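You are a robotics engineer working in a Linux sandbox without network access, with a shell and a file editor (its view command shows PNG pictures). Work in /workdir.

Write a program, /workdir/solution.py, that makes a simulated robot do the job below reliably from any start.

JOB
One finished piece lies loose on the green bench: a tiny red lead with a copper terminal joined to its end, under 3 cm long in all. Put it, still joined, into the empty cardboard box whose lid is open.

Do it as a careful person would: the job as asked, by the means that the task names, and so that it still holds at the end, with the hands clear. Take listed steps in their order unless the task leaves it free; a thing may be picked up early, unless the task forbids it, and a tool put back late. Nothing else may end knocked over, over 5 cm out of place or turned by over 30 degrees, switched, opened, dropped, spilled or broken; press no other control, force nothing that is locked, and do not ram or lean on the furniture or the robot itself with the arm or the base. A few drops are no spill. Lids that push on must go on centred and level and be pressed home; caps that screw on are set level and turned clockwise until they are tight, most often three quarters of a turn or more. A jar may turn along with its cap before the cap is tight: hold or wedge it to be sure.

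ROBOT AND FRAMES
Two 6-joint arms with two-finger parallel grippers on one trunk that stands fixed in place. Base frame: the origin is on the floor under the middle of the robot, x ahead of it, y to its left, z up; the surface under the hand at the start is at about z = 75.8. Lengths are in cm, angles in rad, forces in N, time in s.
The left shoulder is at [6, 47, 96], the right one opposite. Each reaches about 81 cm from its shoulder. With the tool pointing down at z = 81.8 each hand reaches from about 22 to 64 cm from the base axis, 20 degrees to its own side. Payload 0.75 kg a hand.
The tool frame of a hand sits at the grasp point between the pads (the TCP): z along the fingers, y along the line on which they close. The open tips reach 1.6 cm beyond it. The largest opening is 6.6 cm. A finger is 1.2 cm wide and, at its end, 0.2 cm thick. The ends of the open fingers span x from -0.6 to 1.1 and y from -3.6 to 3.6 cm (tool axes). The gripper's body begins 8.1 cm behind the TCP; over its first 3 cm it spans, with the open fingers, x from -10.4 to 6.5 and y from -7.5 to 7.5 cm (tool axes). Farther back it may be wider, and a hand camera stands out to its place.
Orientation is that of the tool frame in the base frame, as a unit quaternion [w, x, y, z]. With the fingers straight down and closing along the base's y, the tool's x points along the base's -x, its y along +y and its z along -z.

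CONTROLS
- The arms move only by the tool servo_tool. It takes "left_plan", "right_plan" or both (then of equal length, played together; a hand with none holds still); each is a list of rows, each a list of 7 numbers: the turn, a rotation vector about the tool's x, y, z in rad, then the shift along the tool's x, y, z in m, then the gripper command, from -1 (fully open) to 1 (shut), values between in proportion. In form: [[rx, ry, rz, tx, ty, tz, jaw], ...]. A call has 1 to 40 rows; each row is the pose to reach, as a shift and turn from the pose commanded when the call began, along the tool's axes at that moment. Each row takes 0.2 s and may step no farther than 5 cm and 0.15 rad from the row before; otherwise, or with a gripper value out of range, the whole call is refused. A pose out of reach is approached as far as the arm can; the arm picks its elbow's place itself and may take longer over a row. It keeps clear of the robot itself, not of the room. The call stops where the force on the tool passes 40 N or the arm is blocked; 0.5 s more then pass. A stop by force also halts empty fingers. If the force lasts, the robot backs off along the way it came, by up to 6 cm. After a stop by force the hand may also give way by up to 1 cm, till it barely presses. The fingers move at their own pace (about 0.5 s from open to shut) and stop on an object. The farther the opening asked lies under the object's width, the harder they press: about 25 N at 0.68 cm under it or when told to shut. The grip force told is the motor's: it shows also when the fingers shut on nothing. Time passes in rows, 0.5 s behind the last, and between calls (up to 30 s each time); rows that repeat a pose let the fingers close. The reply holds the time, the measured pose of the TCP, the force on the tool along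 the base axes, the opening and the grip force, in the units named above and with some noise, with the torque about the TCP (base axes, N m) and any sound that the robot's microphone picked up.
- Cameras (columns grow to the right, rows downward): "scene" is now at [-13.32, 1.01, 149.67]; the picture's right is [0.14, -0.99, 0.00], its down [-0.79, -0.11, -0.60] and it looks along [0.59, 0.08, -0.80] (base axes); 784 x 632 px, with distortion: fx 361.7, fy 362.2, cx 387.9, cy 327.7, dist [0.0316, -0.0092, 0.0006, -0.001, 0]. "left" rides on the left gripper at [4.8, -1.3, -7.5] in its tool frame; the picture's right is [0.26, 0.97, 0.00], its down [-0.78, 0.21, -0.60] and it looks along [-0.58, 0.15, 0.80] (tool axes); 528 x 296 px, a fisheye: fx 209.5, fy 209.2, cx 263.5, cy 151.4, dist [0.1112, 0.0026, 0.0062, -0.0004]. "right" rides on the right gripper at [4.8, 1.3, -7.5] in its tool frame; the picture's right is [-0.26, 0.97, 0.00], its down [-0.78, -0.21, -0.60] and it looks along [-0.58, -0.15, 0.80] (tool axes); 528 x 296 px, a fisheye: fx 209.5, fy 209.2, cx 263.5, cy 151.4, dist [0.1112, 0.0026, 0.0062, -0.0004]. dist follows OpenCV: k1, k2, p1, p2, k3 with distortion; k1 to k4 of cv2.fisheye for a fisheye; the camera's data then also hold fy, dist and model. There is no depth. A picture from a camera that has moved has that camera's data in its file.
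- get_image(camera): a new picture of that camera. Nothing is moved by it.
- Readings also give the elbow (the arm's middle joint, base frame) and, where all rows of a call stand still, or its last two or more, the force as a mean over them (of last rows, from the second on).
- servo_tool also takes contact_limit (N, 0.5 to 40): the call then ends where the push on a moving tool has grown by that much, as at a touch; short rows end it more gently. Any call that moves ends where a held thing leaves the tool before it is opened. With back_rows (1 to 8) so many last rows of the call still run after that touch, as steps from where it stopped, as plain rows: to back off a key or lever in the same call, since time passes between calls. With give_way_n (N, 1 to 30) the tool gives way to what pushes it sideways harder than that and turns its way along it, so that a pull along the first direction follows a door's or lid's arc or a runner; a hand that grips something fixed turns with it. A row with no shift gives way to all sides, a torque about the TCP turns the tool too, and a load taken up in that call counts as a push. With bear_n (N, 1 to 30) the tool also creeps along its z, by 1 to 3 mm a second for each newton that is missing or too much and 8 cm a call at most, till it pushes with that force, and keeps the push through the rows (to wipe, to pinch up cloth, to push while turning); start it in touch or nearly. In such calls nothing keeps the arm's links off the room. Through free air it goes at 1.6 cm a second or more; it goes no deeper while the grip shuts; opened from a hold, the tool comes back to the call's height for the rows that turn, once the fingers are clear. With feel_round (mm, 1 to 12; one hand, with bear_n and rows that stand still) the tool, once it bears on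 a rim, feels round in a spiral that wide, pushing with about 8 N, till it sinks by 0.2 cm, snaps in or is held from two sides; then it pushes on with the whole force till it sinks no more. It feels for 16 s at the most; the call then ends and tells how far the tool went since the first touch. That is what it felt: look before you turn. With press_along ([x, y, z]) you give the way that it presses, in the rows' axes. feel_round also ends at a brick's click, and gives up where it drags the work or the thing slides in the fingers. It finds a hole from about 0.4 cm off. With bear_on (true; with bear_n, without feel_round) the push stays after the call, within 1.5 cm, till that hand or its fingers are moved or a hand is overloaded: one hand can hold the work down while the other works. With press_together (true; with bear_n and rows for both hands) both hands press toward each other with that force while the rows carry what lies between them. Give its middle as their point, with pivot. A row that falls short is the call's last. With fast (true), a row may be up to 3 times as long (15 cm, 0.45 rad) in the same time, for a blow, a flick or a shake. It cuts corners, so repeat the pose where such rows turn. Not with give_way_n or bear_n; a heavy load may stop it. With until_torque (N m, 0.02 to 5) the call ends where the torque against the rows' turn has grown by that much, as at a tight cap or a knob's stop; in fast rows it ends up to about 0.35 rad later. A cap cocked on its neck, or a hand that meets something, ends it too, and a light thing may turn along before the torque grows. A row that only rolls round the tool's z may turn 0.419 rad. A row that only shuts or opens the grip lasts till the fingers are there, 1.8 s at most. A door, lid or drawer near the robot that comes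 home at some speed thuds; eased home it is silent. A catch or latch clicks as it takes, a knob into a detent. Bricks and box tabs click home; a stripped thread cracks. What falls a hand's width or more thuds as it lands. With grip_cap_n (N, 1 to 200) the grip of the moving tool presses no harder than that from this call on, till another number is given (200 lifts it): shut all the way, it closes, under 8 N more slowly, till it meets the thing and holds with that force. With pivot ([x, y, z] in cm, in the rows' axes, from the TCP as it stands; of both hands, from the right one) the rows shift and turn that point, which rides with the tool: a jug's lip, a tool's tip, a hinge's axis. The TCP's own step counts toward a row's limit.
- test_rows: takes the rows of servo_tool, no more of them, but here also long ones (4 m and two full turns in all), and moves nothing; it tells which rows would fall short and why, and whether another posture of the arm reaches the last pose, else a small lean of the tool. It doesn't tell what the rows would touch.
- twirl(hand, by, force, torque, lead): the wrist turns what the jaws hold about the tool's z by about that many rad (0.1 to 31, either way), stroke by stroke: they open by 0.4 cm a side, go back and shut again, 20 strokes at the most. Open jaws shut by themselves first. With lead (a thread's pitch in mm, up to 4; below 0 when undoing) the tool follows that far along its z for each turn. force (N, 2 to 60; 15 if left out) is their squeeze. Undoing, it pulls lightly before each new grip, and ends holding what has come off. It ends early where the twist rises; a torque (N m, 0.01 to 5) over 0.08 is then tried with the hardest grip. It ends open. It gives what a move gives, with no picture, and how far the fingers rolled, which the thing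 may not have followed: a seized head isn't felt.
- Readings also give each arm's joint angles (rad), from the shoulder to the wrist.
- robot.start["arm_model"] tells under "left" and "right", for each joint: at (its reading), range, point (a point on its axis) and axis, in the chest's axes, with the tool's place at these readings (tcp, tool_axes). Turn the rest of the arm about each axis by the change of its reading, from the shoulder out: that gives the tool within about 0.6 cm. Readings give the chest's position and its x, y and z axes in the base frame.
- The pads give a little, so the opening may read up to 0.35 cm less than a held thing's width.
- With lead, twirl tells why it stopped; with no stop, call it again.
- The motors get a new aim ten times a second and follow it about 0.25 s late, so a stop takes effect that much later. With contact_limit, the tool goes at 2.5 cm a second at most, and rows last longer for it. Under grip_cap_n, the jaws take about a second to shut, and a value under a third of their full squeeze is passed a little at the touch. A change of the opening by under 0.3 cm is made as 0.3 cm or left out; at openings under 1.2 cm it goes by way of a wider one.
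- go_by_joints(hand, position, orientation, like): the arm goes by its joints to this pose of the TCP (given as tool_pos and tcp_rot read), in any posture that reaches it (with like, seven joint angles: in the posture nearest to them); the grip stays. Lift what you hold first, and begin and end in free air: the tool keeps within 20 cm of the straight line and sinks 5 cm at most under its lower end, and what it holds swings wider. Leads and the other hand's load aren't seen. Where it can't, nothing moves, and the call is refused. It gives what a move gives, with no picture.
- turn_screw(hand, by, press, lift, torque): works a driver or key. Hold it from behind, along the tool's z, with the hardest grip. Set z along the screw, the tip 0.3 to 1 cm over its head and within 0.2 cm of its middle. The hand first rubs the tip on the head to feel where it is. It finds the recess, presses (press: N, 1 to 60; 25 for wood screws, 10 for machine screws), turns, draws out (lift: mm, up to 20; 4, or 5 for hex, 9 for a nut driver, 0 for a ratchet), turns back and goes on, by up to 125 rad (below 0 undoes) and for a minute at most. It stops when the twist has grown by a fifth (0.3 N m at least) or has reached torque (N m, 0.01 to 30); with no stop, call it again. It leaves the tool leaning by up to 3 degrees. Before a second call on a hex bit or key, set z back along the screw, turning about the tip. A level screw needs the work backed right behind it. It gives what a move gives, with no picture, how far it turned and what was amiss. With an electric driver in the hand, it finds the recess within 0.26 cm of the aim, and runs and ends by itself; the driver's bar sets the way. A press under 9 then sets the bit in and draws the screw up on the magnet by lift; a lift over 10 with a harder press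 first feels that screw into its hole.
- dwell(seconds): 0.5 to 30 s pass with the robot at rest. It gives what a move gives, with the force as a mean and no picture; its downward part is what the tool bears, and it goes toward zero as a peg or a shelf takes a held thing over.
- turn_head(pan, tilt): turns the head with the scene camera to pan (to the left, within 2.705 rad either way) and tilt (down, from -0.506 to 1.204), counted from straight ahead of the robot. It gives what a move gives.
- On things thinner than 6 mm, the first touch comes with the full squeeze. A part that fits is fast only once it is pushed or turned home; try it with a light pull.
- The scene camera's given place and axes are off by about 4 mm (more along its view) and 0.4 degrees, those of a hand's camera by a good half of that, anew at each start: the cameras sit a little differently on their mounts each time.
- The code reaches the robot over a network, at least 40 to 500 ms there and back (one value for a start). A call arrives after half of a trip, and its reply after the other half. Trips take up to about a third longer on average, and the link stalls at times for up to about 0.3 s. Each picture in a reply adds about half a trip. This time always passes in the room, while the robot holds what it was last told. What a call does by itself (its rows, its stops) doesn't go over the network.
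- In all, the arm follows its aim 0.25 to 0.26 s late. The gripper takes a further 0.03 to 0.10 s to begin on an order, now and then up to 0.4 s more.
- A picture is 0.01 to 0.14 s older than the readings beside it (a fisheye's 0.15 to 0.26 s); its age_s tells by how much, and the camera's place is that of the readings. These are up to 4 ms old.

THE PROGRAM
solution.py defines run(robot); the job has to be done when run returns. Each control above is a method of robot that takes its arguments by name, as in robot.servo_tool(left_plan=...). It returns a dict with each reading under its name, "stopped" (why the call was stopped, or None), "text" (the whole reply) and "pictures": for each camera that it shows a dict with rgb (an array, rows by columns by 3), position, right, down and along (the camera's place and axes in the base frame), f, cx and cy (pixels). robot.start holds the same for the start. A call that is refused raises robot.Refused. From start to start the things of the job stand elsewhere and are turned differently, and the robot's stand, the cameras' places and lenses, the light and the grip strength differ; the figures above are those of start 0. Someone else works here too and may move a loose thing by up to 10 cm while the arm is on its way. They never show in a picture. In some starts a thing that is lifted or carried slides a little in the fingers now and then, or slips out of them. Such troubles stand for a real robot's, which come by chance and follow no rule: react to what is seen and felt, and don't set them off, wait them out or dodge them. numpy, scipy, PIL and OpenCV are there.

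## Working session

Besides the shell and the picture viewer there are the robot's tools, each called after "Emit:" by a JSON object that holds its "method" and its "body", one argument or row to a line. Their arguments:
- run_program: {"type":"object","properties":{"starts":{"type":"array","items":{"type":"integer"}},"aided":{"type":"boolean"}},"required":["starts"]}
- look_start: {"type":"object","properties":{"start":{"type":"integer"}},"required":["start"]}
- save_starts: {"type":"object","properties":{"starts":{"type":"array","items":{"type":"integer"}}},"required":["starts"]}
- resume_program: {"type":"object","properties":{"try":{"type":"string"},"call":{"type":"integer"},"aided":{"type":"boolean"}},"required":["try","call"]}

Start 0 reads:
time: 0.0
left_tool_pos: [36.23, 29.07, 111.55]
left_tcp_rot: [-0.004, 0.001, 1.0, 0.003]
left_force: [0.1, 0.8, -0.3]
left_moment: [-0.01, 0.0, -0.02]
left_finger_gap: 6.59
left_grasp_force: 0.1
left_joint angles: [0.536, -0.003, 0.0, 1.391, 0.0, 1.765, 0.534]
left_elbow: [11.02, 44.0, 126.0]
right_tool_pos: [28.51, -5.53, 106.7]
right_tcp_rot: [-0.003, -0.001, 1.0, -0.004]
right_force: [-0.3, -0.2, -0.1]
right_moment: [0.02, -0.01, 0.0]
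right_finger_gap: 6.59
right_grasp_force: 0.1
right_joint angles: [1.073, 0.433, 0.0, 0.939, 0.002, 1.78, 1.07]
right_elbow: [14.59, -31.19, 120.7]
chest position: [-0.01, -0.0, 96.0]
chest axes: [[1.0, -0.0002, 0.0], [0.0002, 1.0, 0.0], [0.0, 0.0, 1.0]]
head pan, tilt: [0.136, 0.93]
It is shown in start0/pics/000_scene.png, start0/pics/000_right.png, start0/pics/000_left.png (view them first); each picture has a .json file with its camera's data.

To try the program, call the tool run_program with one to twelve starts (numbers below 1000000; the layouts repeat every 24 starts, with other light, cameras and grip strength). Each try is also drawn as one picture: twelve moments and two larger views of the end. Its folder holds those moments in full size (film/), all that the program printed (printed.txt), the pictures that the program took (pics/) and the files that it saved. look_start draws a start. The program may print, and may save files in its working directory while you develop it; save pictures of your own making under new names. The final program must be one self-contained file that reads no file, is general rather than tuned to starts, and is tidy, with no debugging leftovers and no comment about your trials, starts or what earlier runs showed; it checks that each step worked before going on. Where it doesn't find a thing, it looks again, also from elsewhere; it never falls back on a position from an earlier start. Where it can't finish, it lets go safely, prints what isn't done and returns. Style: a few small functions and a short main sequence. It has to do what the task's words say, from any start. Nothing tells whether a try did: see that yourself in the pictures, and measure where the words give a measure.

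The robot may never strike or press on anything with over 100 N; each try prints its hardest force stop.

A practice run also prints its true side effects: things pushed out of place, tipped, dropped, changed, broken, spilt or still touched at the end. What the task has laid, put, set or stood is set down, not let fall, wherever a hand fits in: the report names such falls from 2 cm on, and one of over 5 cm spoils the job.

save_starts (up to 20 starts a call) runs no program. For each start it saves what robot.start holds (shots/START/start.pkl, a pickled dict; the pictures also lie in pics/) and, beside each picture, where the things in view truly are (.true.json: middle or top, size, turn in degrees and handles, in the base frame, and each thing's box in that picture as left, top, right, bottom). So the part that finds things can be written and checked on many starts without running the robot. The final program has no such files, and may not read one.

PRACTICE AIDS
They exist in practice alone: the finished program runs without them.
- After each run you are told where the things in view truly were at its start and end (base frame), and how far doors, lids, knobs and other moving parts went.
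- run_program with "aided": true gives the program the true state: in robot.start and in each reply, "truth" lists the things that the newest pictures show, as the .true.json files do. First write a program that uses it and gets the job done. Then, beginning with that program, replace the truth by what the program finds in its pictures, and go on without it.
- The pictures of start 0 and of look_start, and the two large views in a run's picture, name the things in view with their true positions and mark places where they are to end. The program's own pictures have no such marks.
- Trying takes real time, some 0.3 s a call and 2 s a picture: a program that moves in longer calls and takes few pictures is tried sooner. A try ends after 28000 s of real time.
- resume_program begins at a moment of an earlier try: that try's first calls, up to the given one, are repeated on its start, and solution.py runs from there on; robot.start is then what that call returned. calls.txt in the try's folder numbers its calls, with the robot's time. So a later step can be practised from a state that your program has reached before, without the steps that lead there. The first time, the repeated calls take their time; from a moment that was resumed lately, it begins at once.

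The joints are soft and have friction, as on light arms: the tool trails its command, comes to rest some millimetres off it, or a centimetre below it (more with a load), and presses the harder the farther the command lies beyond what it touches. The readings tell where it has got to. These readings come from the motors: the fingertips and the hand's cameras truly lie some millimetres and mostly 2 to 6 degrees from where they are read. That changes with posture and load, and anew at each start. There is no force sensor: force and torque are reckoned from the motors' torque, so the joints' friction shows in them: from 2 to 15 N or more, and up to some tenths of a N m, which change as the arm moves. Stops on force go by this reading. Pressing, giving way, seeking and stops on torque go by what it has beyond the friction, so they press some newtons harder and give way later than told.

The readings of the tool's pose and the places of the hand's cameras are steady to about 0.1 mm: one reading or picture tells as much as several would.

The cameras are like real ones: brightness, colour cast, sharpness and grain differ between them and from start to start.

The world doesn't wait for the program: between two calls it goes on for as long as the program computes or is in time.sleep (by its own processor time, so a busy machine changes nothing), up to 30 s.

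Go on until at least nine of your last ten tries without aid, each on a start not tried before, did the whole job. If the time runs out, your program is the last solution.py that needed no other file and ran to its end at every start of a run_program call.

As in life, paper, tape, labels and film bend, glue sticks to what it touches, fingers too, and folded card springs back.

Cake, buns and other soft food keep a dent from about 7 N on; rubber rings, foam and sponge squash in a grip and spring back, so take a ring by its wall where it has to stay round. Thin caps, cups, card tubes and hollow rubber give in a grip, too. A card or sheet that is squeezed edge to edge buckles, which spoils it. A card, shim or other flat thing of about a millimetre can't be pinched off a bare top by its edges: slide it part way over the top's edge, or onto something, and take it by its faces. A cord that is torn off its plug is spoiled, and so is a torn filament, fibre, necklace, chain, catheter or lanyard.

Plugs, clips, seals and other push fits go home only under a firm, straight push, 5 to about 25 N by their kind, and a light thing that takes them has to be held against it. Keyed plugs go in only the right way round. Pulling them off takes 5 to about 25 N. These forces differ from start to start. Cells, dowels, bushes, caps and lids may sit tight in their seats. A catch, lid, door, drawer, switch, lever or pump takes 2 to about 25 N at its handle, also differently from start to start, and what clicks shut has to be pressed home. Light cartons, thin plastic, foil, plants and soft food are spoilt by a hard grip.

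```bash
cd /workdir; ls -laR . | head -50; cat start0/pics/*.json; nproc; free -g; python3 -c "import cv2, scipy, numpy; print(cv2.__version__, scipy.__version__, numpy.__version__)"; pip list 2>/dev/null
```

```text
.:
total 16
drwxr-xr-x  4 agent agent 4096 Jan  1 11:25 .
drwxr-xr-x 22 root  root  4096 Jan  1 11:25 ..
drwxr-xr-x  2 agent agent 4096 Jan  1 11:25 pics
drwxr-xr-x  3 agent agent 4096 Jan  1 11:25 start0

./pics:
total 8
drwxr-xr-x 2 agent agent 4096 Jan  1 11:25 .
drwxr-xr-x 4 agent agent 4096 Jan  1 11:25 ..

./start0:
total 12
drwxr-xr-x 3 agent agent 4096 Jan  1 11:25 .
drwxr-xr-x 4 agent agent 4096 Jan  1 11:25 ..
drwxr-xr-x 2 agent agent 4096 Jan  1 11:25 pics

./start0/pics:
total 1032
drwxr-xr-x 2 agent agent   4096 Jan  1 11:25 .
drwxr-xr-x 3 agent agent   4096 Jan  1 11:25 ..
-rw-r--r-- 1 agent agent    272 Jan  1  1970 000_left.json
-rw-r--r-- 1 agent agent 234338 Jan  1  1970 000_left.png
-rw-r--r-- 1 agent agent    274 Jan  1  1970 000_right.json
-rw-r--r-- 1 agent agent 204599 Jan  1  1970 000_right.png
-rw-r--r-- 1 agent agent    274 Jan  1  1970 000_scene.json
-rw-r--r-- 1 agent agent 592330 Jan  1  1970 000_scene.png
{"position": [31.58, 27.76, 119.09], "right": [-0.2533, 0.9674, 0.0096], "down": [0.7817, 0.1989, 0.5911], "along": [0.5699, 0.1573, -0.8065], "f": 209.5, "cx": 263.5, "cy": 151.4, "fy": 209.2, "dist": [0.1112, 0.0026, 0.0062, -0.0004], "model": "fisheye", "age_s": 0.237}{"position": [23.86, -4.16, 114.25], "right": [0.2554, 0.9668, -0.0079], "down": [0.7798, -0.2011, 0.5929], "along": [0.5716, -0.1576, -0.8052], "f": 209.5, "cx": 263.5, "cy": 151.4, "fy": 209.2, "dist": [0.1112, 0.0026, 0.0062, -0.0004], "model": "fisheye", "age_s": 0.187}{"position": [-13.32, 1.01, 149.67], "right": [0.1353, -0.9908, 0.0], "down": [-0.7948,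 -0.1085, -0.5971], "along": [0.5916, 0.0808, -0.8022], "f": 361.7, "cx": 387.9, "cy": 327.7, "fy": 362.2, "dist": [0.0316, -0.0092, 0.0006, -0.001, 0], "model": "radial", "age_s": 0.032}2
               total        used        free      shared  buff/cache   available
Mem:               3           0           3           0           0           3
Swap:              0           0           0
4.12.0 1.16.1 2.3.5
```

View /workdir/start0/pics/000_scene.png

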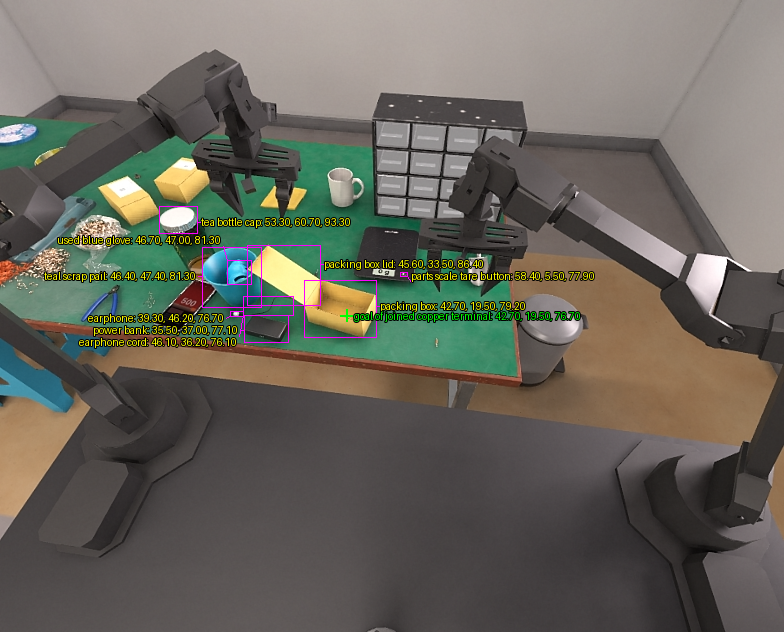

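View /workdir/start0/pics/000_right.png

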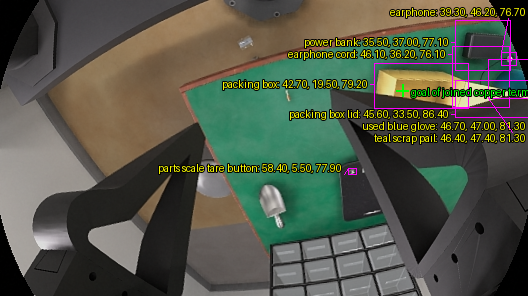

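View /workdir/start0/pics/000_left.png

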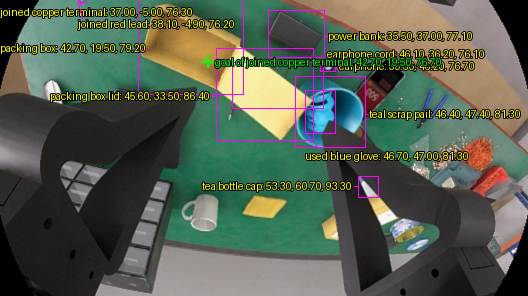

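Emit:
{"method": "save_starts", "body": {
  "starts": [0,1,2,3,4,5,6,7,8,9,10,11,12,13,14,15,16,17,18,19]
}}

```text
shots/0: start.pkl, pics/000_scene.true.json, pics/000_right.true.json, pics/000_left.true.json
shots/1: start.pkl, pics/000_scene.true.json, pics/000_right.true.json, pics/000_left.true.json
shots/2: start.pkl, pics/000_scene.true.json, pics/000_right.true.json, pics/000_left.true.json
shots/3: start.pkl, pics/000_scene.true.json, pics/000_right.true.json, pics/000_left.true.json
shots/4: start.pkl, pics/000_scene.true.json, pics/000_right.true.json, pics/000_left.true.json
shots/5: start.pkl, pics/000_scene.true.json, pics/000_right.true.json, pics/000_left.true.json
shots/6: start.pkl, pics/000_scene.true.json, pics/000_right.true.json, pics/000_left.true.json
shots/7: start.pkl, pics/000_scene.true.json, pics/000_right.true.json, pics/000_left.true.json
shots/8: start.pkl, pics/000_scene.true.json, pics/000_right.true.json, pics/000_left.true.json
shots/9: start.pkl, pics/000_scene.true.json, pics/000_right.true.json, pics/000_left.true.json
shots/10: start.pkl, pics/000_scene.true.json, pics/000_right.true.json, pics/000_left.true.json
shots/11: start.pkl, pics/000_scene.true.json, pics/000_right.true.json, pics/000_left.true.json
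shots/12: start.pkl, pics/000_scene.true.json, pics/000_right.true.json, pics/000_left.true.json
shots/13: start.pkl, pics/000_scene.true.json, pics/000_right.true.json, pics/000_left.true.json
shots/14: start.pkl, pics/000_scene.true.json, pics/000_right.true.json, pics/000_left.true.json
shots/15: start.pkl, pics/000_scene.true.json, pics/000_right.true.json, pics/000_left.true.json
shots/16: start.pkl, pics/000_scene.true.json, pics/000_right.true.json, pics/000_left.true.json
shots/17: start.pkl, pics/000_scene.true.json, pics/000_right.true.json, pics/000_left.true.json
shots/18: start.pkl, pics/000_scene.true.json, pics/000_right.true.json, pics/000_left.true.json
shots/19: start.pkl, pics/000_scene.true.json, pics/000_right.true.json, pics/000_left.true.json
```

```bash
cd /workdir; ls -R shots/0; cat shots/0/pics/000_scene.true.json; echo; cat shots/0/pics/000_left.true.json; echo; python3 -c "
import pickle
d=pickle.load(open('shots/0/start.pkl','rb'))
for k,v in d.items():
    if k=='pictures':
        for c,p in v.items():
            print(c,{kk:(vv.shape if kk=='rgb' else vv) for kk,vv in p.items()})
    else: print(k,repr(v))
"
```

```text
shots/0:
pics
start.pkl

shots/0/pics:
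000_left.json
000_left.png
000_left.true.json
000_right.json
000_right.png
000_right.true.json
000_scene.json
000_scene.png
000_scene.true.json
{"time_s": 0.0, "things": [{"name": "joined copper terminal", "centre": [37.0, -5.0, 76.3], "size": [0.5, 0.3, 1.1], "yaw": 0.0, "tilt": 87, "foot_top_z": [76.0, 76.5]}, {"name": "packing box", "centre": [42.7, 19.5, 79.2], "size": [9.0, 15.0, 6.5], "yaw": -12.0, "tilt": 0, "foot_top_z": [76.0, 82.5], "box": [304, 280, 376, 337]}, {"name": "packing box lid", "centre": [45.6, 33.5, 86.4], "handles": [[46.9, 39.5, 89.9]], "moves": "turns", "axis": [-0.98, 0.2, 0.0], "pivot": [44.2, 26.8, 82.5], "now": 150.0, "shut_open": [0.0, 150.0], "box": [247, 245, 320, 305]}, {"name": "joined red lead", "centre": [38.1, -4.9, 76.2], "size": [0.3, 0.5, 1.8], "yaw": 0.0, "tilt": 87, "foot_top_z": [76.0, 76.4]}, {"name": "power bank", "centre": [35.5, 37.0, 77.1], "size": [9.5, 5.0, 2.2], "yaw": -98.0, "tilt": 0, "foot_top_z": [76.0, 78.2], "box": [244, 315, 288, 342]}, {"name": "used blue glove", "centre": [46.7, 47.0, 81.3], "corners": [[51.4, 46.1, 82.8], [47.8, 50.7, 80.0], [41.9, 46.9, 81.1], [44.2, 42.6, 82.7]], "top_z": 85.3, "box": [227, 260, 251, 284]}, {"name": "teal scrap pail", "centre": [46.4, 47.4, 81.3], "size": [12.7, 12.4, 10.6], "yaw": -90.0, "tilt": 0, "foot_top_z": [76.0, 86.5], "box": [202, 247, 261, 307]}, {"name": "earphone cord", "centre": [46.1, 36.2, 76.1], "corners": [[54.9, 30.0, 76.2], [39.4, 44.8, 76.3], [39.4, 44.8, 76.3], [54.0, 29.9, 76.2]], "top_z": 76.3, "box": [243, 296, 293, 315]}, {"name": "earphone", "centre": [39.3, 46.2, 76.7], "size": [2.8, 1.3, 1.3], "yaw": -85.0, "tilt": 1, "foot_top_z": [76.0, 77.3], "box": [230, 311, 243, 316]}, {"name": "tea bottle cap", "centre": [53.3, 60.7, 93.3], "size": [7.8, 7.8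, 1.8], "yaw": -162.0, "tilt": 0, "foot_top_z": [92.4, 94.2], "box": [159, 206, 197, 233]}, {"name": "parts scale tare button", "centre": [58.4, 5.5, 77.9], "handles": [[58.4, 5.5, 78.1]], "moves": "slides", "axis": [0.0, 0.0, -1.0], "now": -0.0, "shut_open": [0.0, 0.2], "box": [400, 272, 407, 276]}]}
{"time_s": 0.0, "things": [{"name": "joined copper terminal", "centre": [37.0, -5.0, 76.3], "size": [0.5, 0.3, 1.1], "yaw": 0.0, "tilt": 87, "foot_top_z": [76.0, 76.5], "box": [78, -15, 85, -6]}, {"name": "packing box", "centre": [42.7, 19.5, 79.2], "size": [9.0, 15.0, 6.5], "yaw": -12.0, "tilt": 0, "foot_top_z": [76.0, 82.5], "box": [138, -2, 243, 94]}, {"name": "packing box lid", "centre": [45.6, 33.5, 86.4], "handles": [[46.9, 39.5, 89.9]], "moves": "turns", "axis": [-0.98, 0.2, 0.0], "pivot": [44.2, 26.8, 82.5], "now": 150.0, "shut_open": [0.0, 150.0], "box": [216, 48, 313, 140]}, {"name": "joined red lead", "centre": [38.1, -4.9, 76.2], "size": [0.3, 0.5, 1.8], "yaw": 0.0, "tilt": 87, "foot_top_z": [76.0, 76.4], "box": [78, -11, 86, 2]}, {"name": "power bank", "centre": [35.5, 37.0, 77.1], "size": [9.5, 5.0, 2.2], "yaw": -98.0, "tilt": 0, "foot_top_z": [76.0, 78.2], "box": [268, 10, 324, 57]}, {"name": "used blue glove", "centre": [46.7, 47.0, 81.3], "corners": [[51.4, 46.1, 82.8], [47.8, 50.7, 80.0], [41.9, 46.9, 81.1], [44.2, 42.6, 82.7]], "top_z": 85.3, "box": [305, 90, 335, 133]}, {"name": "teal scrap pail", "centre": [46.4, 47.4, 81.3], "size": [12.7, 12.4, 10.6], "yaw": -90.0, "tilt": 0, "foot_top_z": [76.0, 86.5], "box": [295, 76, 365, 147]}, {"name": "earphone cord", "centre": [46.1, 36.2, 76.1], "corners": [[54.9, 30.0, 76.2], [39.4, 44.8, 76.3], [39.4, 44.8, 76.3], [54.0, 29.9, 76.2]], "top_z": 76.3, "box": [232, 62, 323, 108]}, {"name": "earphone", "centre":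 [39.3, 46.2, 76.7], "size": [2.8, 1.3, 1.3], "yaw": -85.0, "tilt": 1, "foot_top_z": [76.0, 77.3], "box": [320, 64, 335, 71]}, {"name": "tea bottle cap", "centre": [53.3, 60.7, 93.3], "size": [7.8, 7.8, 1.8], "yaw": -162.0, "tilt": 0, "foot_top_z": [92.4, 94.2], "box": [358, 176, 378, 197]}, {"name": "parts scale tare button", "centre": [58.4, 5.5, 77.9], "handles": [[58.4, 5.5, 78.1]], "moves": "slides", "axis": [0.0, 0.0, -1.0], "now": -0.0, "shut_open": [0.0, 0.2]}]}
stopped None
text 'time: 0.0\nleft_tool_pos: [36.23, 29.07, 111.55]\nleft_tcp_rot: [-0.004, 0.001, 1.0, 0.003]\nleft_force: [0.1, 0.8, -0.3]\nleft_moment: [-0.01, 0.0, -0.02]\nleft_finger_gap: 6.59\nleft_grasp_force: 0.1\nleft_joint angles: [0.536, -0.003, 0.0, 1.391, 0.0, 1.765, 0.534]\nleft_elbow: [11.02, 44.0, 126.0]\nright_tool_pos: [28.51, -5.53, 106.7]\nright_tcp_rot: [-0.003, -0.001, 1.0, -0.004]\nright_force: [-0.3, -0.2, -0.1]\nright_moment: [0.02, -0.01, 0.0]\nright_finger_gap: 6.59\nright_grasp_force: 0.1\nright_joint angles: [1.073, 0.433, 0.0, 0.939, 0.002, 1.78, 1.07]\nright_elbow: [14.59, -31.19, 120.7]\nchest position: [-0.01, -0.0, 96.0]\nchest axes: [[1.0, -0.0002, 0.0], [0.0002, 1.0, 0.0], [0.0, 0.0, 1.0]]\nhead pan, tilt: [0.136, 0.93]'
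time 0.0
left_tool_pos [36.23, 29.07, 111.55]
left_tcp_rot [-0.004, 0.001, 1.0, 0.003]
left_force [0.1, 0.8, -0.3]
left_moment [-0.01, 0.0, -0.02]
left_finger_gap 6.59
left_grasp_force 0.1
left_joint angles [0.536, -0.003, 0.0, 1.391, 0.0, 1.765, 0.534]
left_elbow [11.02, 44.0, 126.0]
right_tool_pos [28.51, -5.53, 106.7]
right_tcp_rot [-0.003, -0.001, 1.0, -0.004]
right_force [-0.3, -0.2, -0.1]
right_moment [0.02, -0.01, 0.0]
right_finger_gap 6.59
right_grasp_force 0.1
right_joint angles [1.073, 0.433, 0.0, 0.939, 0.002, 1.78, 1.07]
right_elbow [14.59, -31.19, 120.7]
chest position [-0.01, -0.0, 96.0]
chest axes [[1.0, -0.0002, 0.0], [0.0002, 1.0, 0.0], [0.0, 0.0, 1.0]]
head pan, tilt [0.136, 0.93]
scene {'position': array([-13.32,   1.01, 149.67]), 'right': array([ 0.1353, -0.9908,  0.    ]), 'down': array([-0.7948, -0.1085, -0.5971]), 'along': array([ 0.5916,  0.0808, -0.8022]), 'f': 361.7, 'cx': 387.9, 'cy': 327.7, 'fy': 362.2, 'dist': array([ 0.0316, -0.0092,  0.0006, -0.001 ,  0.    ]), 'model': 'radial', 'age_s': 0.032, 'rgb': (632, 784, 3)}
right {'position': array([ 23.86,  -4.16, 114.25]), 'right': array([ 0.2554,  0.9668, -0.0079]), 'down': array([ 0.7798, -0.2011,  0.5929]), 'along': array([ 0.5716, -0.1576, -0.8052]), 'f': 209.5, 'cx': 263.5, 'cy': 151.4, 'fy': 209.2, 'dist': array([ 0.1112,  0.0026,  0.0062, -0.0004]), 'model': 'fisheye', 'age_s': 0.187, 'rgb': (296, 528, 3)}
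left {'position': array([ 31.58,  27.76, 119.09]), 'right': array([-0.2533,  0.9674,  0.0096]), 'down': array([0.7817, 0.1989, 0.5911]), 'along': array([ 0.5699,  0.1573, -0.8065]), 'f': 209.5, 'cx': 263.5, 'cy': 151.4, 'fy': 209.2, 'dist': array([ 0.1112,  0.0026,  0.0062, -0.0004]), 'model': 'fisheye', 'age_s': 0.237, 'rgb': (296, 528, 3)}
arm_model {'left': {'at': [0.53547, -0.00401, 0.00017, 1.39068, 0.0, 1.76505, 0.53372], 'range': [[-3.05433, 3.05433], [-1.81514, 1.22173], [0.0, 0.0], [0.03491, 3.10669], [-3.05433, 3.05433], [-1.8326, 2.19911], [-3.05433, 3.05433]], 'point': [[6.0, 47.0, -4.8], [6.0, 47.0, 0.0], [6.0, 47.0, 0.0], [11.02, 44.02, 30.02], [27.93, 33.99, 33.68], [36.38, 28.98, 35.52], [36.29, 29.03, 25.04]], 'axis': [[0.0, 0.0, -1.0], [0.5102, 0.86, 0.0], [0.0, 0.0, 0.0], [0.5102, 0.86, 0.0], [-0.8455, 0.5016, -0.1831], [0.5102, 0.86, -0.0001], [0.0088, -0.0051, 0.9999]], 'slides': [False, False, False, False, False, False, False], 'tcp': [36.22, 29.08, 15.54], 'tool_axes': [[-1.0, 0.001, 0.008], [0.001, 1.0, 0.0051], [-0.008, 0.0051, -1.0]]}, 'right': {'at': [1.07303, 0.43284, 0.0, 0.93864, 0.00122, 1.78076, 1.07006], 'range': [[-3.05433, 3.05433], [-1.81514, 1.22173], [0.0, 0.0], [0.03491, 3.10669], [-3.05433, 3.05433], [-1.8326, 2.19911], [-3.05433, 3.05433]], 'point': [[6.0, -47.0, -4.81], [6.0, -47.0, 0.0], [6.0, -47.0, 0.0], [14.59, -31.19, 24.74], [23.95, -13.97, 28.7], [28.63, -5.36, 30.67], [28.57, -5.45, 20.2]], 'axis': [[0.0, 0.0, 1.0], [-0.8786, 0.4775, 0.0], [0.0, 0.0, 0.0], [-0.8786, 0.4775, 0.0], [0.4681, 0.8612, 0.198], [-0.8787, 0.4773, 0.0012], [-0.0062, -0.0088, -0.9999]], 'slides': [False, False, False, False, False, False, False], 'tcp': [28.52, -5.53, 10.7], 'tool_axes': [[-1.0, -0.0024, 0.0054], [-0.0024, 1.0, -0.0088], [-0.0054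, -0.0088, -0.9999]]}}
```

```bash
cd /workdir; cat > summ.py <<'E'
import json,pickle,sys,glob,os
for s in sorted(int(os.path.basename(p)) for p in glob.glob('shots/*')):
    d=pickle.load(open(f'shots/{s}/start.pkl','rb'))
    T={}
    for c in ('scene','left','right'):
        for t in json.load(open(f'shots/{s}/pics/000_{c}.true.json'))['things']:
            T.setdefault(t['name'],t)
    print(s,'L',d['left_tool_pos'],'R',d['right_tool_pos'],d['head pan, tilt'],d['chest position'])
    for n in ('joined copper terminal','joined red lead','packing box','packing box lid'):
        t=T.get(n)
        if t: print('    ',n,{k:v for k,v in t.items() if k not in('name','box','moves','shut_open')})
    print('     others',[ (n,T[n]['centre'][:2]) for n in T if not n.startswith(('joined','packing'))])
E
python3 summ.py
```

```text
0 L [36.23, 29.07, 111.55] R [28.51, -5.53, 106.7] [0.136, 0.93] [-0.01, -0.0, 96.0]
     joined copper terminal {'centre': [37.0, -5.0, 76.3], 'size': [0.5, 0.3, 1.1], 'yaw': 0.0, 'tilt': 87, 'foot_top_z': [76.0, 76.5]}
     joined red lead {'centre': [38.1, -4.9, 76.2], 'size': [0.3, 0.5, 1.8], 'yaw': 0.0, 'tilt': 87, 'foot_top_z': [76.0, 76.4]}
     packing box {'centre': [42.7, 19.5, 79.2], 'size': [9.0, 15.0, 6.5], 'yaw': -12.0, 'tilt': 0, 'foot_top_z': [76.0, 82.5]}
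     packing box lid {'centre': [45.6, 33.5, 86.4], 'handles': [[46.9, 39.5, 89.9]], 'axis': [-0.98, 0.2, 0.0], 'pivot': [44.2, 26.8, 82.5], 'now': 150.0}
     others [('power bank', [35.5, 37.0]), ('used blue glove', [46.7, 47.0]), ('teal scrap pail', [46.4, 47.4]), ('earphone cord', [46.1, 36.2]), ('earphone', [39.3, 46.2]), ('tea bottle cap', [53.3, 60.7]), ('parts scale tare button', [58.4, 5.5])]
1 L [32.41, 14.3, 104.9] R [27.15, -10.25, 107.02] [-0.017, 0.834] [0.0, -0.0, 96.0]
     packing box {'centre': [37.4, 8.5, 79.2], 'size': [9.0, 15.0, 6.5], 'yaw': -6.0, 'tilt': 0, 'foot_top_z': [76.0, 82.5]}
     packing box lid {'centre': [39.0, 22.7, 86.4], 'handles': [[39.7, 28.8, 89.9]], 'axis': [-0.99, 0.11, 0.0], 'pivot': [38.2, 15.9, 82.5], 'now': 150.0}
     others [('power bank', [30.5, 32.0]), ('earphone cord', [41.1, 31.2]), ('parts scale tare button', [53.4, 0.5]), ('used blue glove', [41.7, 42.0]), ('teal scrap pail', [41.4, 42.4]), ('earphone', [34.3, 41.2]), ('parts scale', [62.0, 6.0])]
2 L [34.15, 9.32, 100.94] R [32.02, -15.03, 101.02] [-0.328, 1.148] [-0.0, 0.01, 96.01]
     joined copper terminal {'centre': [27.0, -10.0, 76.3], 'size': [0.5, 0.3, 1.1], 'yaw': 0.0, 'tilt': 87, 'foot_top_z': [76.0, 76.5]}
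     joined red lead {'centre': [28.1, -9.9, 76.2], 'size': [0.3, 0.5, 1.8], 'yaw': 0.0, 'tilt': 87, 'foot_top_z': [76.0, 76.4]}
     packing box {'centre': [35.0, 4.9, 79.2], 'size': [9.0, 15.0, 6.5], 'yaw': -89.0, 'tilt': 0, 'foot_top_z': [76.0, 82.5]}
     packing box lid {'centre': [49.3, 5.1, 86.4], 'handles': [[55.4, 5.2, 89.9]], 'axis': [-0.02, 1.0, 0.0], 'pivot': [42.5, 5.0, 82.5], 'now': 150.0}
     others [('earphone jack', [46.6, 25.0]), ('earphone cord', [36.1, 31.2]), ('parts scale', [57.0, 6.0]), ('parts scoop', [56.0, -20.0]), ('power bank', [25.5, 32.0]), ('used blue glove', [36.7, 42.0]), ('teal scrap pail', [36.4, 42.4]), ('earphone', [29.3, 41.2])]
3 L [32.26, 14.64, 103.46] R [37.68, -18.11, 101.02] [0.185, 0.948] [-0.0, -0.0, 95.99]
     joined copper terminal {'centre': [32.0, -5.0, 76.3], 'size': [0.5, 0.3, 1.1], 'yaw': 0.0, 'tilt': 87, 'foot_top_z': [76.0, 76.5]}
     joined red lead {'centre': [33.1, -4.9, 76.2], 'size': [0.3, 0.5, 1.8], 'yaw': 0.0, 'tilt': 87, 'foot_top_z': [76.0, 76.4]}
     packing box {'centre': [42.0, 6.4, 79.2], 'size': [9.0, 15.0, 6.5], 'yaw': -171.0, 'tilt': 0, 'foot_top_z': [76.0, 82.5]}
     packing box lid {'centre': [44.2, -7.7, 86.4], 'handles': [[45.1, -13.8, 89.9]], 'axis': [0.99, 0.15, 0.0], 'pivot': [43.1, -1.0, 82.5], 'now': 150.0}
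     others [('parts scoop', [61.0, -15.0]), ('power bank', [30.5, 37.0]), ('parts scale tare button', [53.4, 5.5]), ('earphone cord', [41.1, 36.2]), ('earphone jack', [51.6, 30.0]), ('used blue glove', [41.7, 47.0]), ('parts scale', [62.0, 11.0]), ('teal scrap pail', [41.4, 47.4]), ('earphone', [34.3, 46.2])]
4 L [28.73, 4.34, 108.23] R [36.49, -28.63, 106.76] [0.026, 0.841] [0.01, -0.01, 95.98]
     packing box {'centre': [29.9, 2.8, 79.2], 'size': [9.0, 15.0, 6.5], 'yaw': 19.0, 'tilt': 0, 'foot_top_z': [76.0, 82.5]}
     packing box lid {'centre': [25.2, 16.3, 86.4], 'handles': [[23.1, 22.1, 89.9]], 'axis': [-0.94, -0.33, 0.0], 'pivot': [27.4, 9.9, 82.5], 'now': 150.0}
     others [('parts scoop', [61.0, -25.0]), ('power bank', [30.5, 27.0]), ('parts scale tare button', [53.4, -4.5]), ('earphone cord', [41.1, 26.2]), ('earphone jack', [51.6, 20.0]), ('used blue glove', [41.7, 37.0]), ('teal scrap pail', [41.4, 37.4])]
5 L [33.36, 11.93, 101.1] R [32.16, -14.81, 101.05] [-0.229, 1.009] [0.01, -0.0, 95.98]
     packing box {'centre': [38.2, 1.3, 79.2], 'size': [9.0, 15.0, 6.5], 'yaw': 62.0, 'tilt': 0, 'foot_top_z': [76.0, 82.5]}
     packing box lid {'centre': [25.6, 7.9, 86.4], 'handles': [[20.1, 10.8, 89.9]], 'axis': [-0.47, -0.89, 0.0], 'pivot': [31.6, 4.8, 82.5], 'now': 150.0}
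     others [('power bank', [35.5, 32.0]), ('earphone cord', [46.1, 31.2]), ('parts scale tare button', [58.4, 0.5]), ('used blue glove', [46.7, 42.0]), ('earphone', [39.3, 41.2]), ('teal scrap pail', [46.4, 42.4]), ('parts scoop', [66.0, -20.0]), ('parts scale', [67.0, 6.0])]
6 L [27.81, 8.33, 105.1] R [26.37, -12.11, 108.9] [0.024, 0.852] [-0.0, -0.01, 96.0]
     packing box {'centre': [53.0, 1.9, 79.2], 'size': [9.0, 15.0, 6.5], 'yaw': -35.0, 'tilt': 0, 'foot_top_z': [76.0, 82.5]}
     packing box lid {'centre': [61.1, 13.6, 86.4], 'handles': [[64.6, 18.7, 89.9]], 'axis': [-0.82, 0.57, 0.0], 'pivot': [57.2, 8.1, 82.5], 'now': 150.0}
     others []
7 L [32.94, 13.08, 101.07] R [32.37, -14.43, 101.01] [-0.159, 1.033] [-0.02, -0.0, 96.0]
     joined copper terminal {'centre': [32.0, -10.0, 76.3], 'size': [0.5, 0.3, 1.1], 'yaw': 0.0, 'tilt': 87, 'foot_top_z': [76.0, 76.5]}
     joined red lead {'centre': [33.1, -9.9, 76.2], 'size': [0.3, 0.5, 1.8], 'yaw': 0.0, 'tilt': 87, 'foot_top_z': [76.0, 76.4]}
     packing box {'centre': [32.8, 13.1, 79.2], 'size': [9.0, 15.0, 6.5], 'yaw': -40.0, 'tilt': 0, 'foot_top_z': [76.0, 82.5]}
     packing box lid {'centre': [41.9, 24.1, 86.4], 'handles': [[45.8, 28.9, 89.9]], 'axis': [-0.77, 0.64, 0.0], 'pivot': [37.6, 18.9, 82.5], 'now': 150.0}
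     others [('power bank', [30.5, 32.0]), ('earphone cord', [41.1, 31.2]), ('parts scale tare button', [53.4, 0.5]), ('used blue glove', [41.7, 42.0]), ('teal scrap pail', [41.4, 42.4]), ('parts scoop', [61.0, -20.0]), ('earphone', [34.3, 41.2]), ('parts scale', [62.0, 6.0])]
8 L [34.06, 9.59, 100.98] R [30.11, -18.76, 110.23] [-0.15, 0.838] [0.0, 0.01, 95.99]
     joined copper terminal {'centre': [37.0, -15.0, 76.3], 'size': [0.5, 0.3, 1.1], 'yaw': 0.0, 'tilt': 87, 'foot_top_z': [76.0, 76.5]}
     packing box {'centre': [40.5, 1.7, 79.2], 'size': [9.0, 15.0, 6.5], 'yaw': -137.0, 'tilt': 0, 'foot_top_z': [76.0, 82.5]}
     packing box lid {'centre': [50.3, -8.7, 86.4], 'handles': [[54.5, -13.2, 89.9]], 'axis': [0.73, 0.68, 0.0], 'pivot': [45.6, -3.8, 82.5], 'now': 150.0}
     others [('power bank', [35.5, 27.0]), ('earphone cord', [46.1, 26.2]), ('parts scale tare button', [58.4, -4.5]), ('used blue glove', [46.7, 37.0]), ('earphone', [39.3, 36.2]), ('teal scrap pail', [46.4, 37.4]), ('parts scale', [67.0, 1.0])]
9 L [33.12, 12.62, 101.04] R [33.17, -12.35, 101.05] [0.188, 1.073] [-0.01, -0.0, 95.99]
     joined copper terminal {'centre': [32.0, -5.0, 76.3], 'size': [0.5, 0.3, 1.1], 'yaw': 0.0, 'tilt': 87, 'foot_top_z': [76.0, 76.5]}
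     joined red lead {'centre': [33.1, -4.9, 76.2], 'size': [0.3, 0.5, 1.8], 'yaw': 0.0, 'tilt': 87, 'foot_top_z': [76.0, 76.4]}
     packing box {'centre': [38.1, 6.7, 79.2], 'size': [9.0, 15.0, 6.5], 'yaw': 7.0, 'tilt': 0, 'foot_top_z': [76.0, 82.5]}
     packing box lid {'centre': [36.4, 20.9, 86.4], 'handles': [[35.7, 27.0, 89.9]], 'axis': [-0.99, -0.12, 0.0], 'pivot': [37.2, 14.1, 82.5], 'now': 150.0}
     others [('parts scale tare button', [53.4, 5.5]), ('power bank', [30.5, 37.0]), ('earphone cord', [41.1, 36.2]), ('parts scoop', [61.0, -15.0]), ('parts scale', [62.0, 11.0]), ('used blue glove', [41.7, 47.0]), ('teal scrap pail', [41.4, 47.4]), ('earphone', [34.3, 46.2])]
10 L [28.11, 7.21, 108.73] R [32.76, -13.38, 101.12] [-0.175, 1.166] [-0.02, -0.0, 95.99]
     joined red lead {'centre': [28.1, -9.9, 76.2], 'size': [0.3, 0.5, 1.8], 'yaw': 0.0, 'tilt': 87, 'foot_top_z': [76.0, 76.4]}
     packing box {'centre': [31.6, 5.7, 79.2], 'size': [9.0, 15.0, 6.5], 'yaw': -82.0, 'tilt': 0, 'foot_top_z': [76.0, 82.5]}
     packing box lid {'centre': [45.7, 7.7, 86.4], 'handles': [[51.8, 8.6, 89.9]], 'axis': [-0.14, 0.99, 0.0], 'pivot': [39.0, 6.8, 82.5], 'now': 150.0}
     others [('parts scale tare button', [48.4, 0.5]), ('parts scoop', [56.0, -20.0]), ('parts scale', [57.0, 6.0]), ('power bank', [25.5, 32.0]), ('earphone jack', [46.6, 25.0]), ('earphone cord', [36.1, 31.2])]
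11 L [32.71, 13.67, 103.54] R [26.11, -12.65, 107.73] [-0.279, 0.934] [-0.02, -0.0, 96.0]
     joined copper terminal {'centre': [32.0, -15.0, 76.3], 'size': [0.5, 0.3, 1.1], 'yaw': 0.0, 'tilt': 87, 'foot_top_z': [76.0, 76.5]}
     joined red lead {'centre': [33.1, -14.9, 76.2], 'size': [0.3, 0.5, 1.8], 'yaw': 0.0, 'tilt': 87, 'foot_top_z': [76.0, 76.4]}
     packing box {'centre': [34.4, 13.2, 79.2], 'size': [9.0, 15.0, 6.5], 'yaw': -88.0, 'tilt': 0, 'foot_top_z': [76.0, 82.5]}
     packing box lid {'centre': [48.7, 13.6, 86.4], 'handles': [[54.8, 13.7, 89.9]], 'axis': [-0.03, 1.0, 0.0], 'pivot': [41.9, 13.4, 82.5], 'now': 150.0}
     others [('power bank', [30.5, 27.0]), ('earphone cord', [41.1, 26.2]), ('used blue glove', [41.7, 37.0]), ('teal scrap pail', [41.4, 37.4]), ('earphone', [34.3, 36.2]), ('parts scale tare button', [53.4, -4.5]), ('parts scale', [62.0, 1.0]), ('tea bottle cap', [48.3, 50.7]), ('tea bottle', [48.3, 50.7])]
12 L [28.96, 1.76, 106.23] R [32.35, -26.59, 111.21] [-0.159, 0.958] [0.0, 0.01, 96.0]
     packing box {'centre': [32.3, -4.8, 79.2], 'size': [9.0, 15.0, 6.5], 'yaw': 102.0, 'tilt': 0, 'foot_top_z': [76.0, 82.5]}
     packing box lid {'centre': [18.3, -7.7, 86.4], 'handles': [[12.3, -9.0, 89.9]], 'axis': [0.21, -0.98, 0.0], 'pivot': [25.0, -6.4, 82.5], 'now': 150.0}
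     others [('parts scale tare button', [53.4, -4.5]), ('power bank', [30.5, 27.0]), ('earphone cord', [41.1, 26.2]), ('earphone jack', [51.6, 20.0]), ('parts scale', [62.0, 1.0]), ('parts scoop', [61.0, -25.0])]
13 L [34.96, 5.8, 100.95] R [40.01, -29.8, 106.63] [-0.136, 0.853] [-0.0, 0.0, 96.0]
     joined copper terminal {'centre': [32.0, -15.0, 76.3], 'size': [0.5, 0.3, 1.1], 'yaw': 0.0, 'tilt': 87, 'foot_top_z': [76.0, 76.5]}
     joined red lead {'centre': [33.1, -14.9, 76.2], 'size': [0.3, 0.5, 1.8], 'yaw': 0.0, 'tilt': 87, 'foot_top_z': [76.0, 76.4]}
     packing box {'centre': [36.6, -2.8, 79.2], 'size': [9.0, 15.0, 6.5], 'yaw': 94.0, 'tilt': 0, 'foot_top_z': [76.0, 82.5]}
     packing box lid {'centre': [22.3, -3.7, 86.4], 'handles': [[16.2, -4.1, 89.9]], 'axis': [0.06, -1.0, 0.0], 'pivot': [29.1, -3.3, 82.5], 'now': 150.0}
     others [('parts scale tare button', [53.4, -4.5]), ('power bank', [30.5, 27.0]), ('earphone jack', [51.6, 20.0]), ('earphone cord', [41.1, 26.2]), ('parts scale', [62.0, 1.0]), ('parts scoop', [61.0, -25.0]), ('used blue glove', [41.7, 37.0]), ('teal scrap pail', [41.4, 37.4]), ('earphone', [34.3, 36.2])]
14 L [30.15, 18.62, 110.91] R [32.58, -13.91, 104.76] [-0.169, 0.942] [0.01, -0.01, 96.0]
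     packing box {'centre': [46.7, 12.2, 79.2], 'size': [9.0, 15.0, 6.5], 'yaw': -13.0, 'tilt': 0, 'foot_top_z': [76.0, 82.5]}
     packing box lid {'centre': [49.9, 26.1, 86.4], 'handles': [[51.3, 32.1, 89.9]], 'axis': [-0.97, 0.22, 0.0], 'pivot': [48.4, 19.5, 82.5], 'now': 150.0}
     others [('power bank', [35.5, 37.0]), ('earphone cord', [46.1, 36.2]), ('parts scale tare button', [58.4, 5.5]), ('parts scoop', [66.0, -15.0]), ('used blue glove', [46.7, 47.0]), ('teal scrap pail', [46.4, 47.4]), ('earphone', [39.3, 46.2])]
15 L [27.54, 9.28, 108.12] R [37.76, -17.96, 101.07] [-0.045, 0.998] [-0.01, -0.0, 95.99]
     joined copper terminal {'centre': [32.0, -10.0, 76.3], 'size': [0.5, 0.3, 1.1], 'yaw': 0.0, 'tilt': 87, 'foot_top_z': [76.0, 76.5]}
     joined red lead {'centre': [33.1, -9.9, 76.2], 'size': [0.3, 0.5, 1.8], 'yaw': 0.0, 'tilt': 87, 'foot_top_z': [76.0, 76.4]}
     packing box {'centre': [39.2, 2.5, 79.2], 'size': [9.0, 15.0, 6.5], 'yaw': -133.0, 'tilt': 0, 'foot_top_z': [76.0, 82.5]}
     packing box lid {'centre': [49.6, -7.3, 86.4], 'handles': [[54.1, -11.5, 89.9]], 'axis': [0.68, 0.73, 0.0], 'pivot': [44.7, -2.6, 82.5], 'now': 150.0}
     others [('parts scoop', [61.0, -20.0]), ('parts scale tare button', [53.4, 0.5]), ('power bank', [30.5, 32.0]), ('earphone cord', [41.1, 31.2]), ('parts scale', [62.0, 6.0]), ('earphone jack', [51.6, 25.0]), ('used blue glove', [41.7, 42.0]), ('teal scrap pail', [41.4, 42.4])]
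16 L [30.99, 17.2, 108.18] R [32.43, -14.27, 101.05] [0.34, 0.963] [0.01, -0.0, 96.0]
     joined red lead {'centre': [28.1, -4.9, 76.2], 'size': [0.3, 0.5, 1.8], 'yaw': 0.0, 'tilt': 87, 'foot_top_z': [76.0, 76.4]}
     packing box {'centre': [33.3, 6.6, 79.2], 'size': [9.0, 15.0, 6.5], 'yaw': -23.0, 'tilt': 0, 'foot_top_z': [76.0, 82.5]}
     packing box lid {'centre': [38.9, 19.7, 86.4], 'handles': [[41.3, 25.4, 89.9]], 'axis': [-0.92, 0.39, 0.0], 'pivot': [36.2, 13.5, 82.5], 'now': 150.0}
     others [('parts scoop', [56.0, -15.0]), ('parts scale tare button', [48.4, 5.5]), ('power bank', [25.5, 37.0]), ('earphone cord', [36.1, 36.2]), ('used blue glove', [36.7, 47.0]), ('parts scale', [57.0, 11.0]), ('teal scrap pail', [36.4, 47.4]), ('earphone', [29.3, 46.2])]
17 L [28.3, 6.54, 108.2] R [36.38, -20.64, 101.12] [0.086, 1.059] [0.01, -0.01, 95.99]
     packing box {'centre': [36.6, 3.2, 79.2], 'size': [9.0, 15.0, 6.5], 'yaw': -1.0, 'tilt': 0, 'foot_top_z': [76.0, 82.5]}
     packing box lid {'centre': [36.9, 17.5, 86.4], 'handles': [[37.0, 23.6, 89.9]], 'axis': [-1.0, 0.02, 0.0], 'pivot': [36.7, 10.7, 82.5], 'now': 150.0}
     others [('parts scale tare button', [58.4, -4.5]), ('parts scoop', [66.0, -25.0]), ('power bank', [35.5, 27.0]), ('earphone cord', [46.1, 26.2]), ('parts scale', [67.0, 1.0])]
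18 L [32.9, 13.15, 105.59] R [30.17, -18.65, 111.22] [-0.131, 0.953] [0.01, 0.01, 96.0]
     packing box {'centre': [40.9, 4.8, 79.2], 'size': [9.0, 15.0, 6.5], 'yaw': -100.0, 'tilt': 0, 'foot_top_z': [76.0, 82.5]}
     packing box lid {'centre': [55.0, 2.3, 86.4], 'handles': [[61.0, 1.2, 89.9]], 'axis': [0.18, 0.98, 0.0], 'pivot': [48.3, 3.5, 82.5], 'now': 150.0}
     others [('power bank', [30.5, 32.0]), ('earphone cord', [41.1, 31.2]), ('used blue glove', [41.7, 42.0]), ('teal scrap pail', [41.4, 42.4]), ('earphone', [34.3, 41.2]), ('parts scale', [62.0, 6.0])]
19 L [26.84, 11.04, 107.07] R [28.14, -7.09, 108.49] [0.108, 0.977] [0.01, 0.0, 95.99]
     packing box {'centre': [45.9, 9.8, 79.2], 'size': [9.0, 15.0, 6.5], 'yaw': -133.0, 'tilt': 0, 'foot_top_z': [76.0, 82.5]}
     packing box lid {'centre': [56.4, 0.1, 86.4], 'handles': [[60.9, -4.1, 89.9]], 'axis': [0.68, 0.73, 0.0], 'pivot': [51.4, 4.7, 82.5], 'now': 150.0}
     others [('power bank', [35.5, 37.0]), ('earphone cord', [46.1, 36.2])]
```

```bash
cd /workdir; mkdir -p v; cat > mont.py <<'E'
import cv2,numpy as np,sys
def mont(files,cols,out,scale=1.0,crop=None):
    ims=[]
    for f in files:
        im=cv2.imread(f) if isinstance(f,str) else f
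        if crop: im=im[crop[1]:crop[3],crop[0]:crop[2]]
        im=cv2.resize(im,None,fx=scale,fy=scale,interpolation=cv2.INTER_CUBIC)
        if isinstance(f,str): cv2.putText(im,f[-32:],(3,14),0,0.45,(0,255,255),1)
        ims.append(im)
    h=max(i.shape[0] for i in ims); w=max(i.shape[1] for i in ims)
    rows=(len(ims)+cols-1)//cols
    M=np.zeros((rows*h,cols*w,3),np.uint8)
    for k,i in enumerate(ims): M[k//cols*h:k//cols*h+i.shape[0],k%cols*w:k%cols*w+i.shape[1]]=i
    cv2.imwrite(out,M)
E
python3 -c "
from mont import *
mont([f'shots/{s}/pics/000_scene.png' for s in range(0,6)],2,'v/a.png',1.0,(0,50,784,480))
mont([f'shots/{s}/pics/000_scene.png' for s in range(6,12)],2,'v/b.png',1.0,(0,50,784,480))
mont([f'shots/{s}/pics/000_scene.png' for s in range(12,20)],2,'v/c.png',1.0,(0,50,784,480))
"
```

```text
(no output)
```

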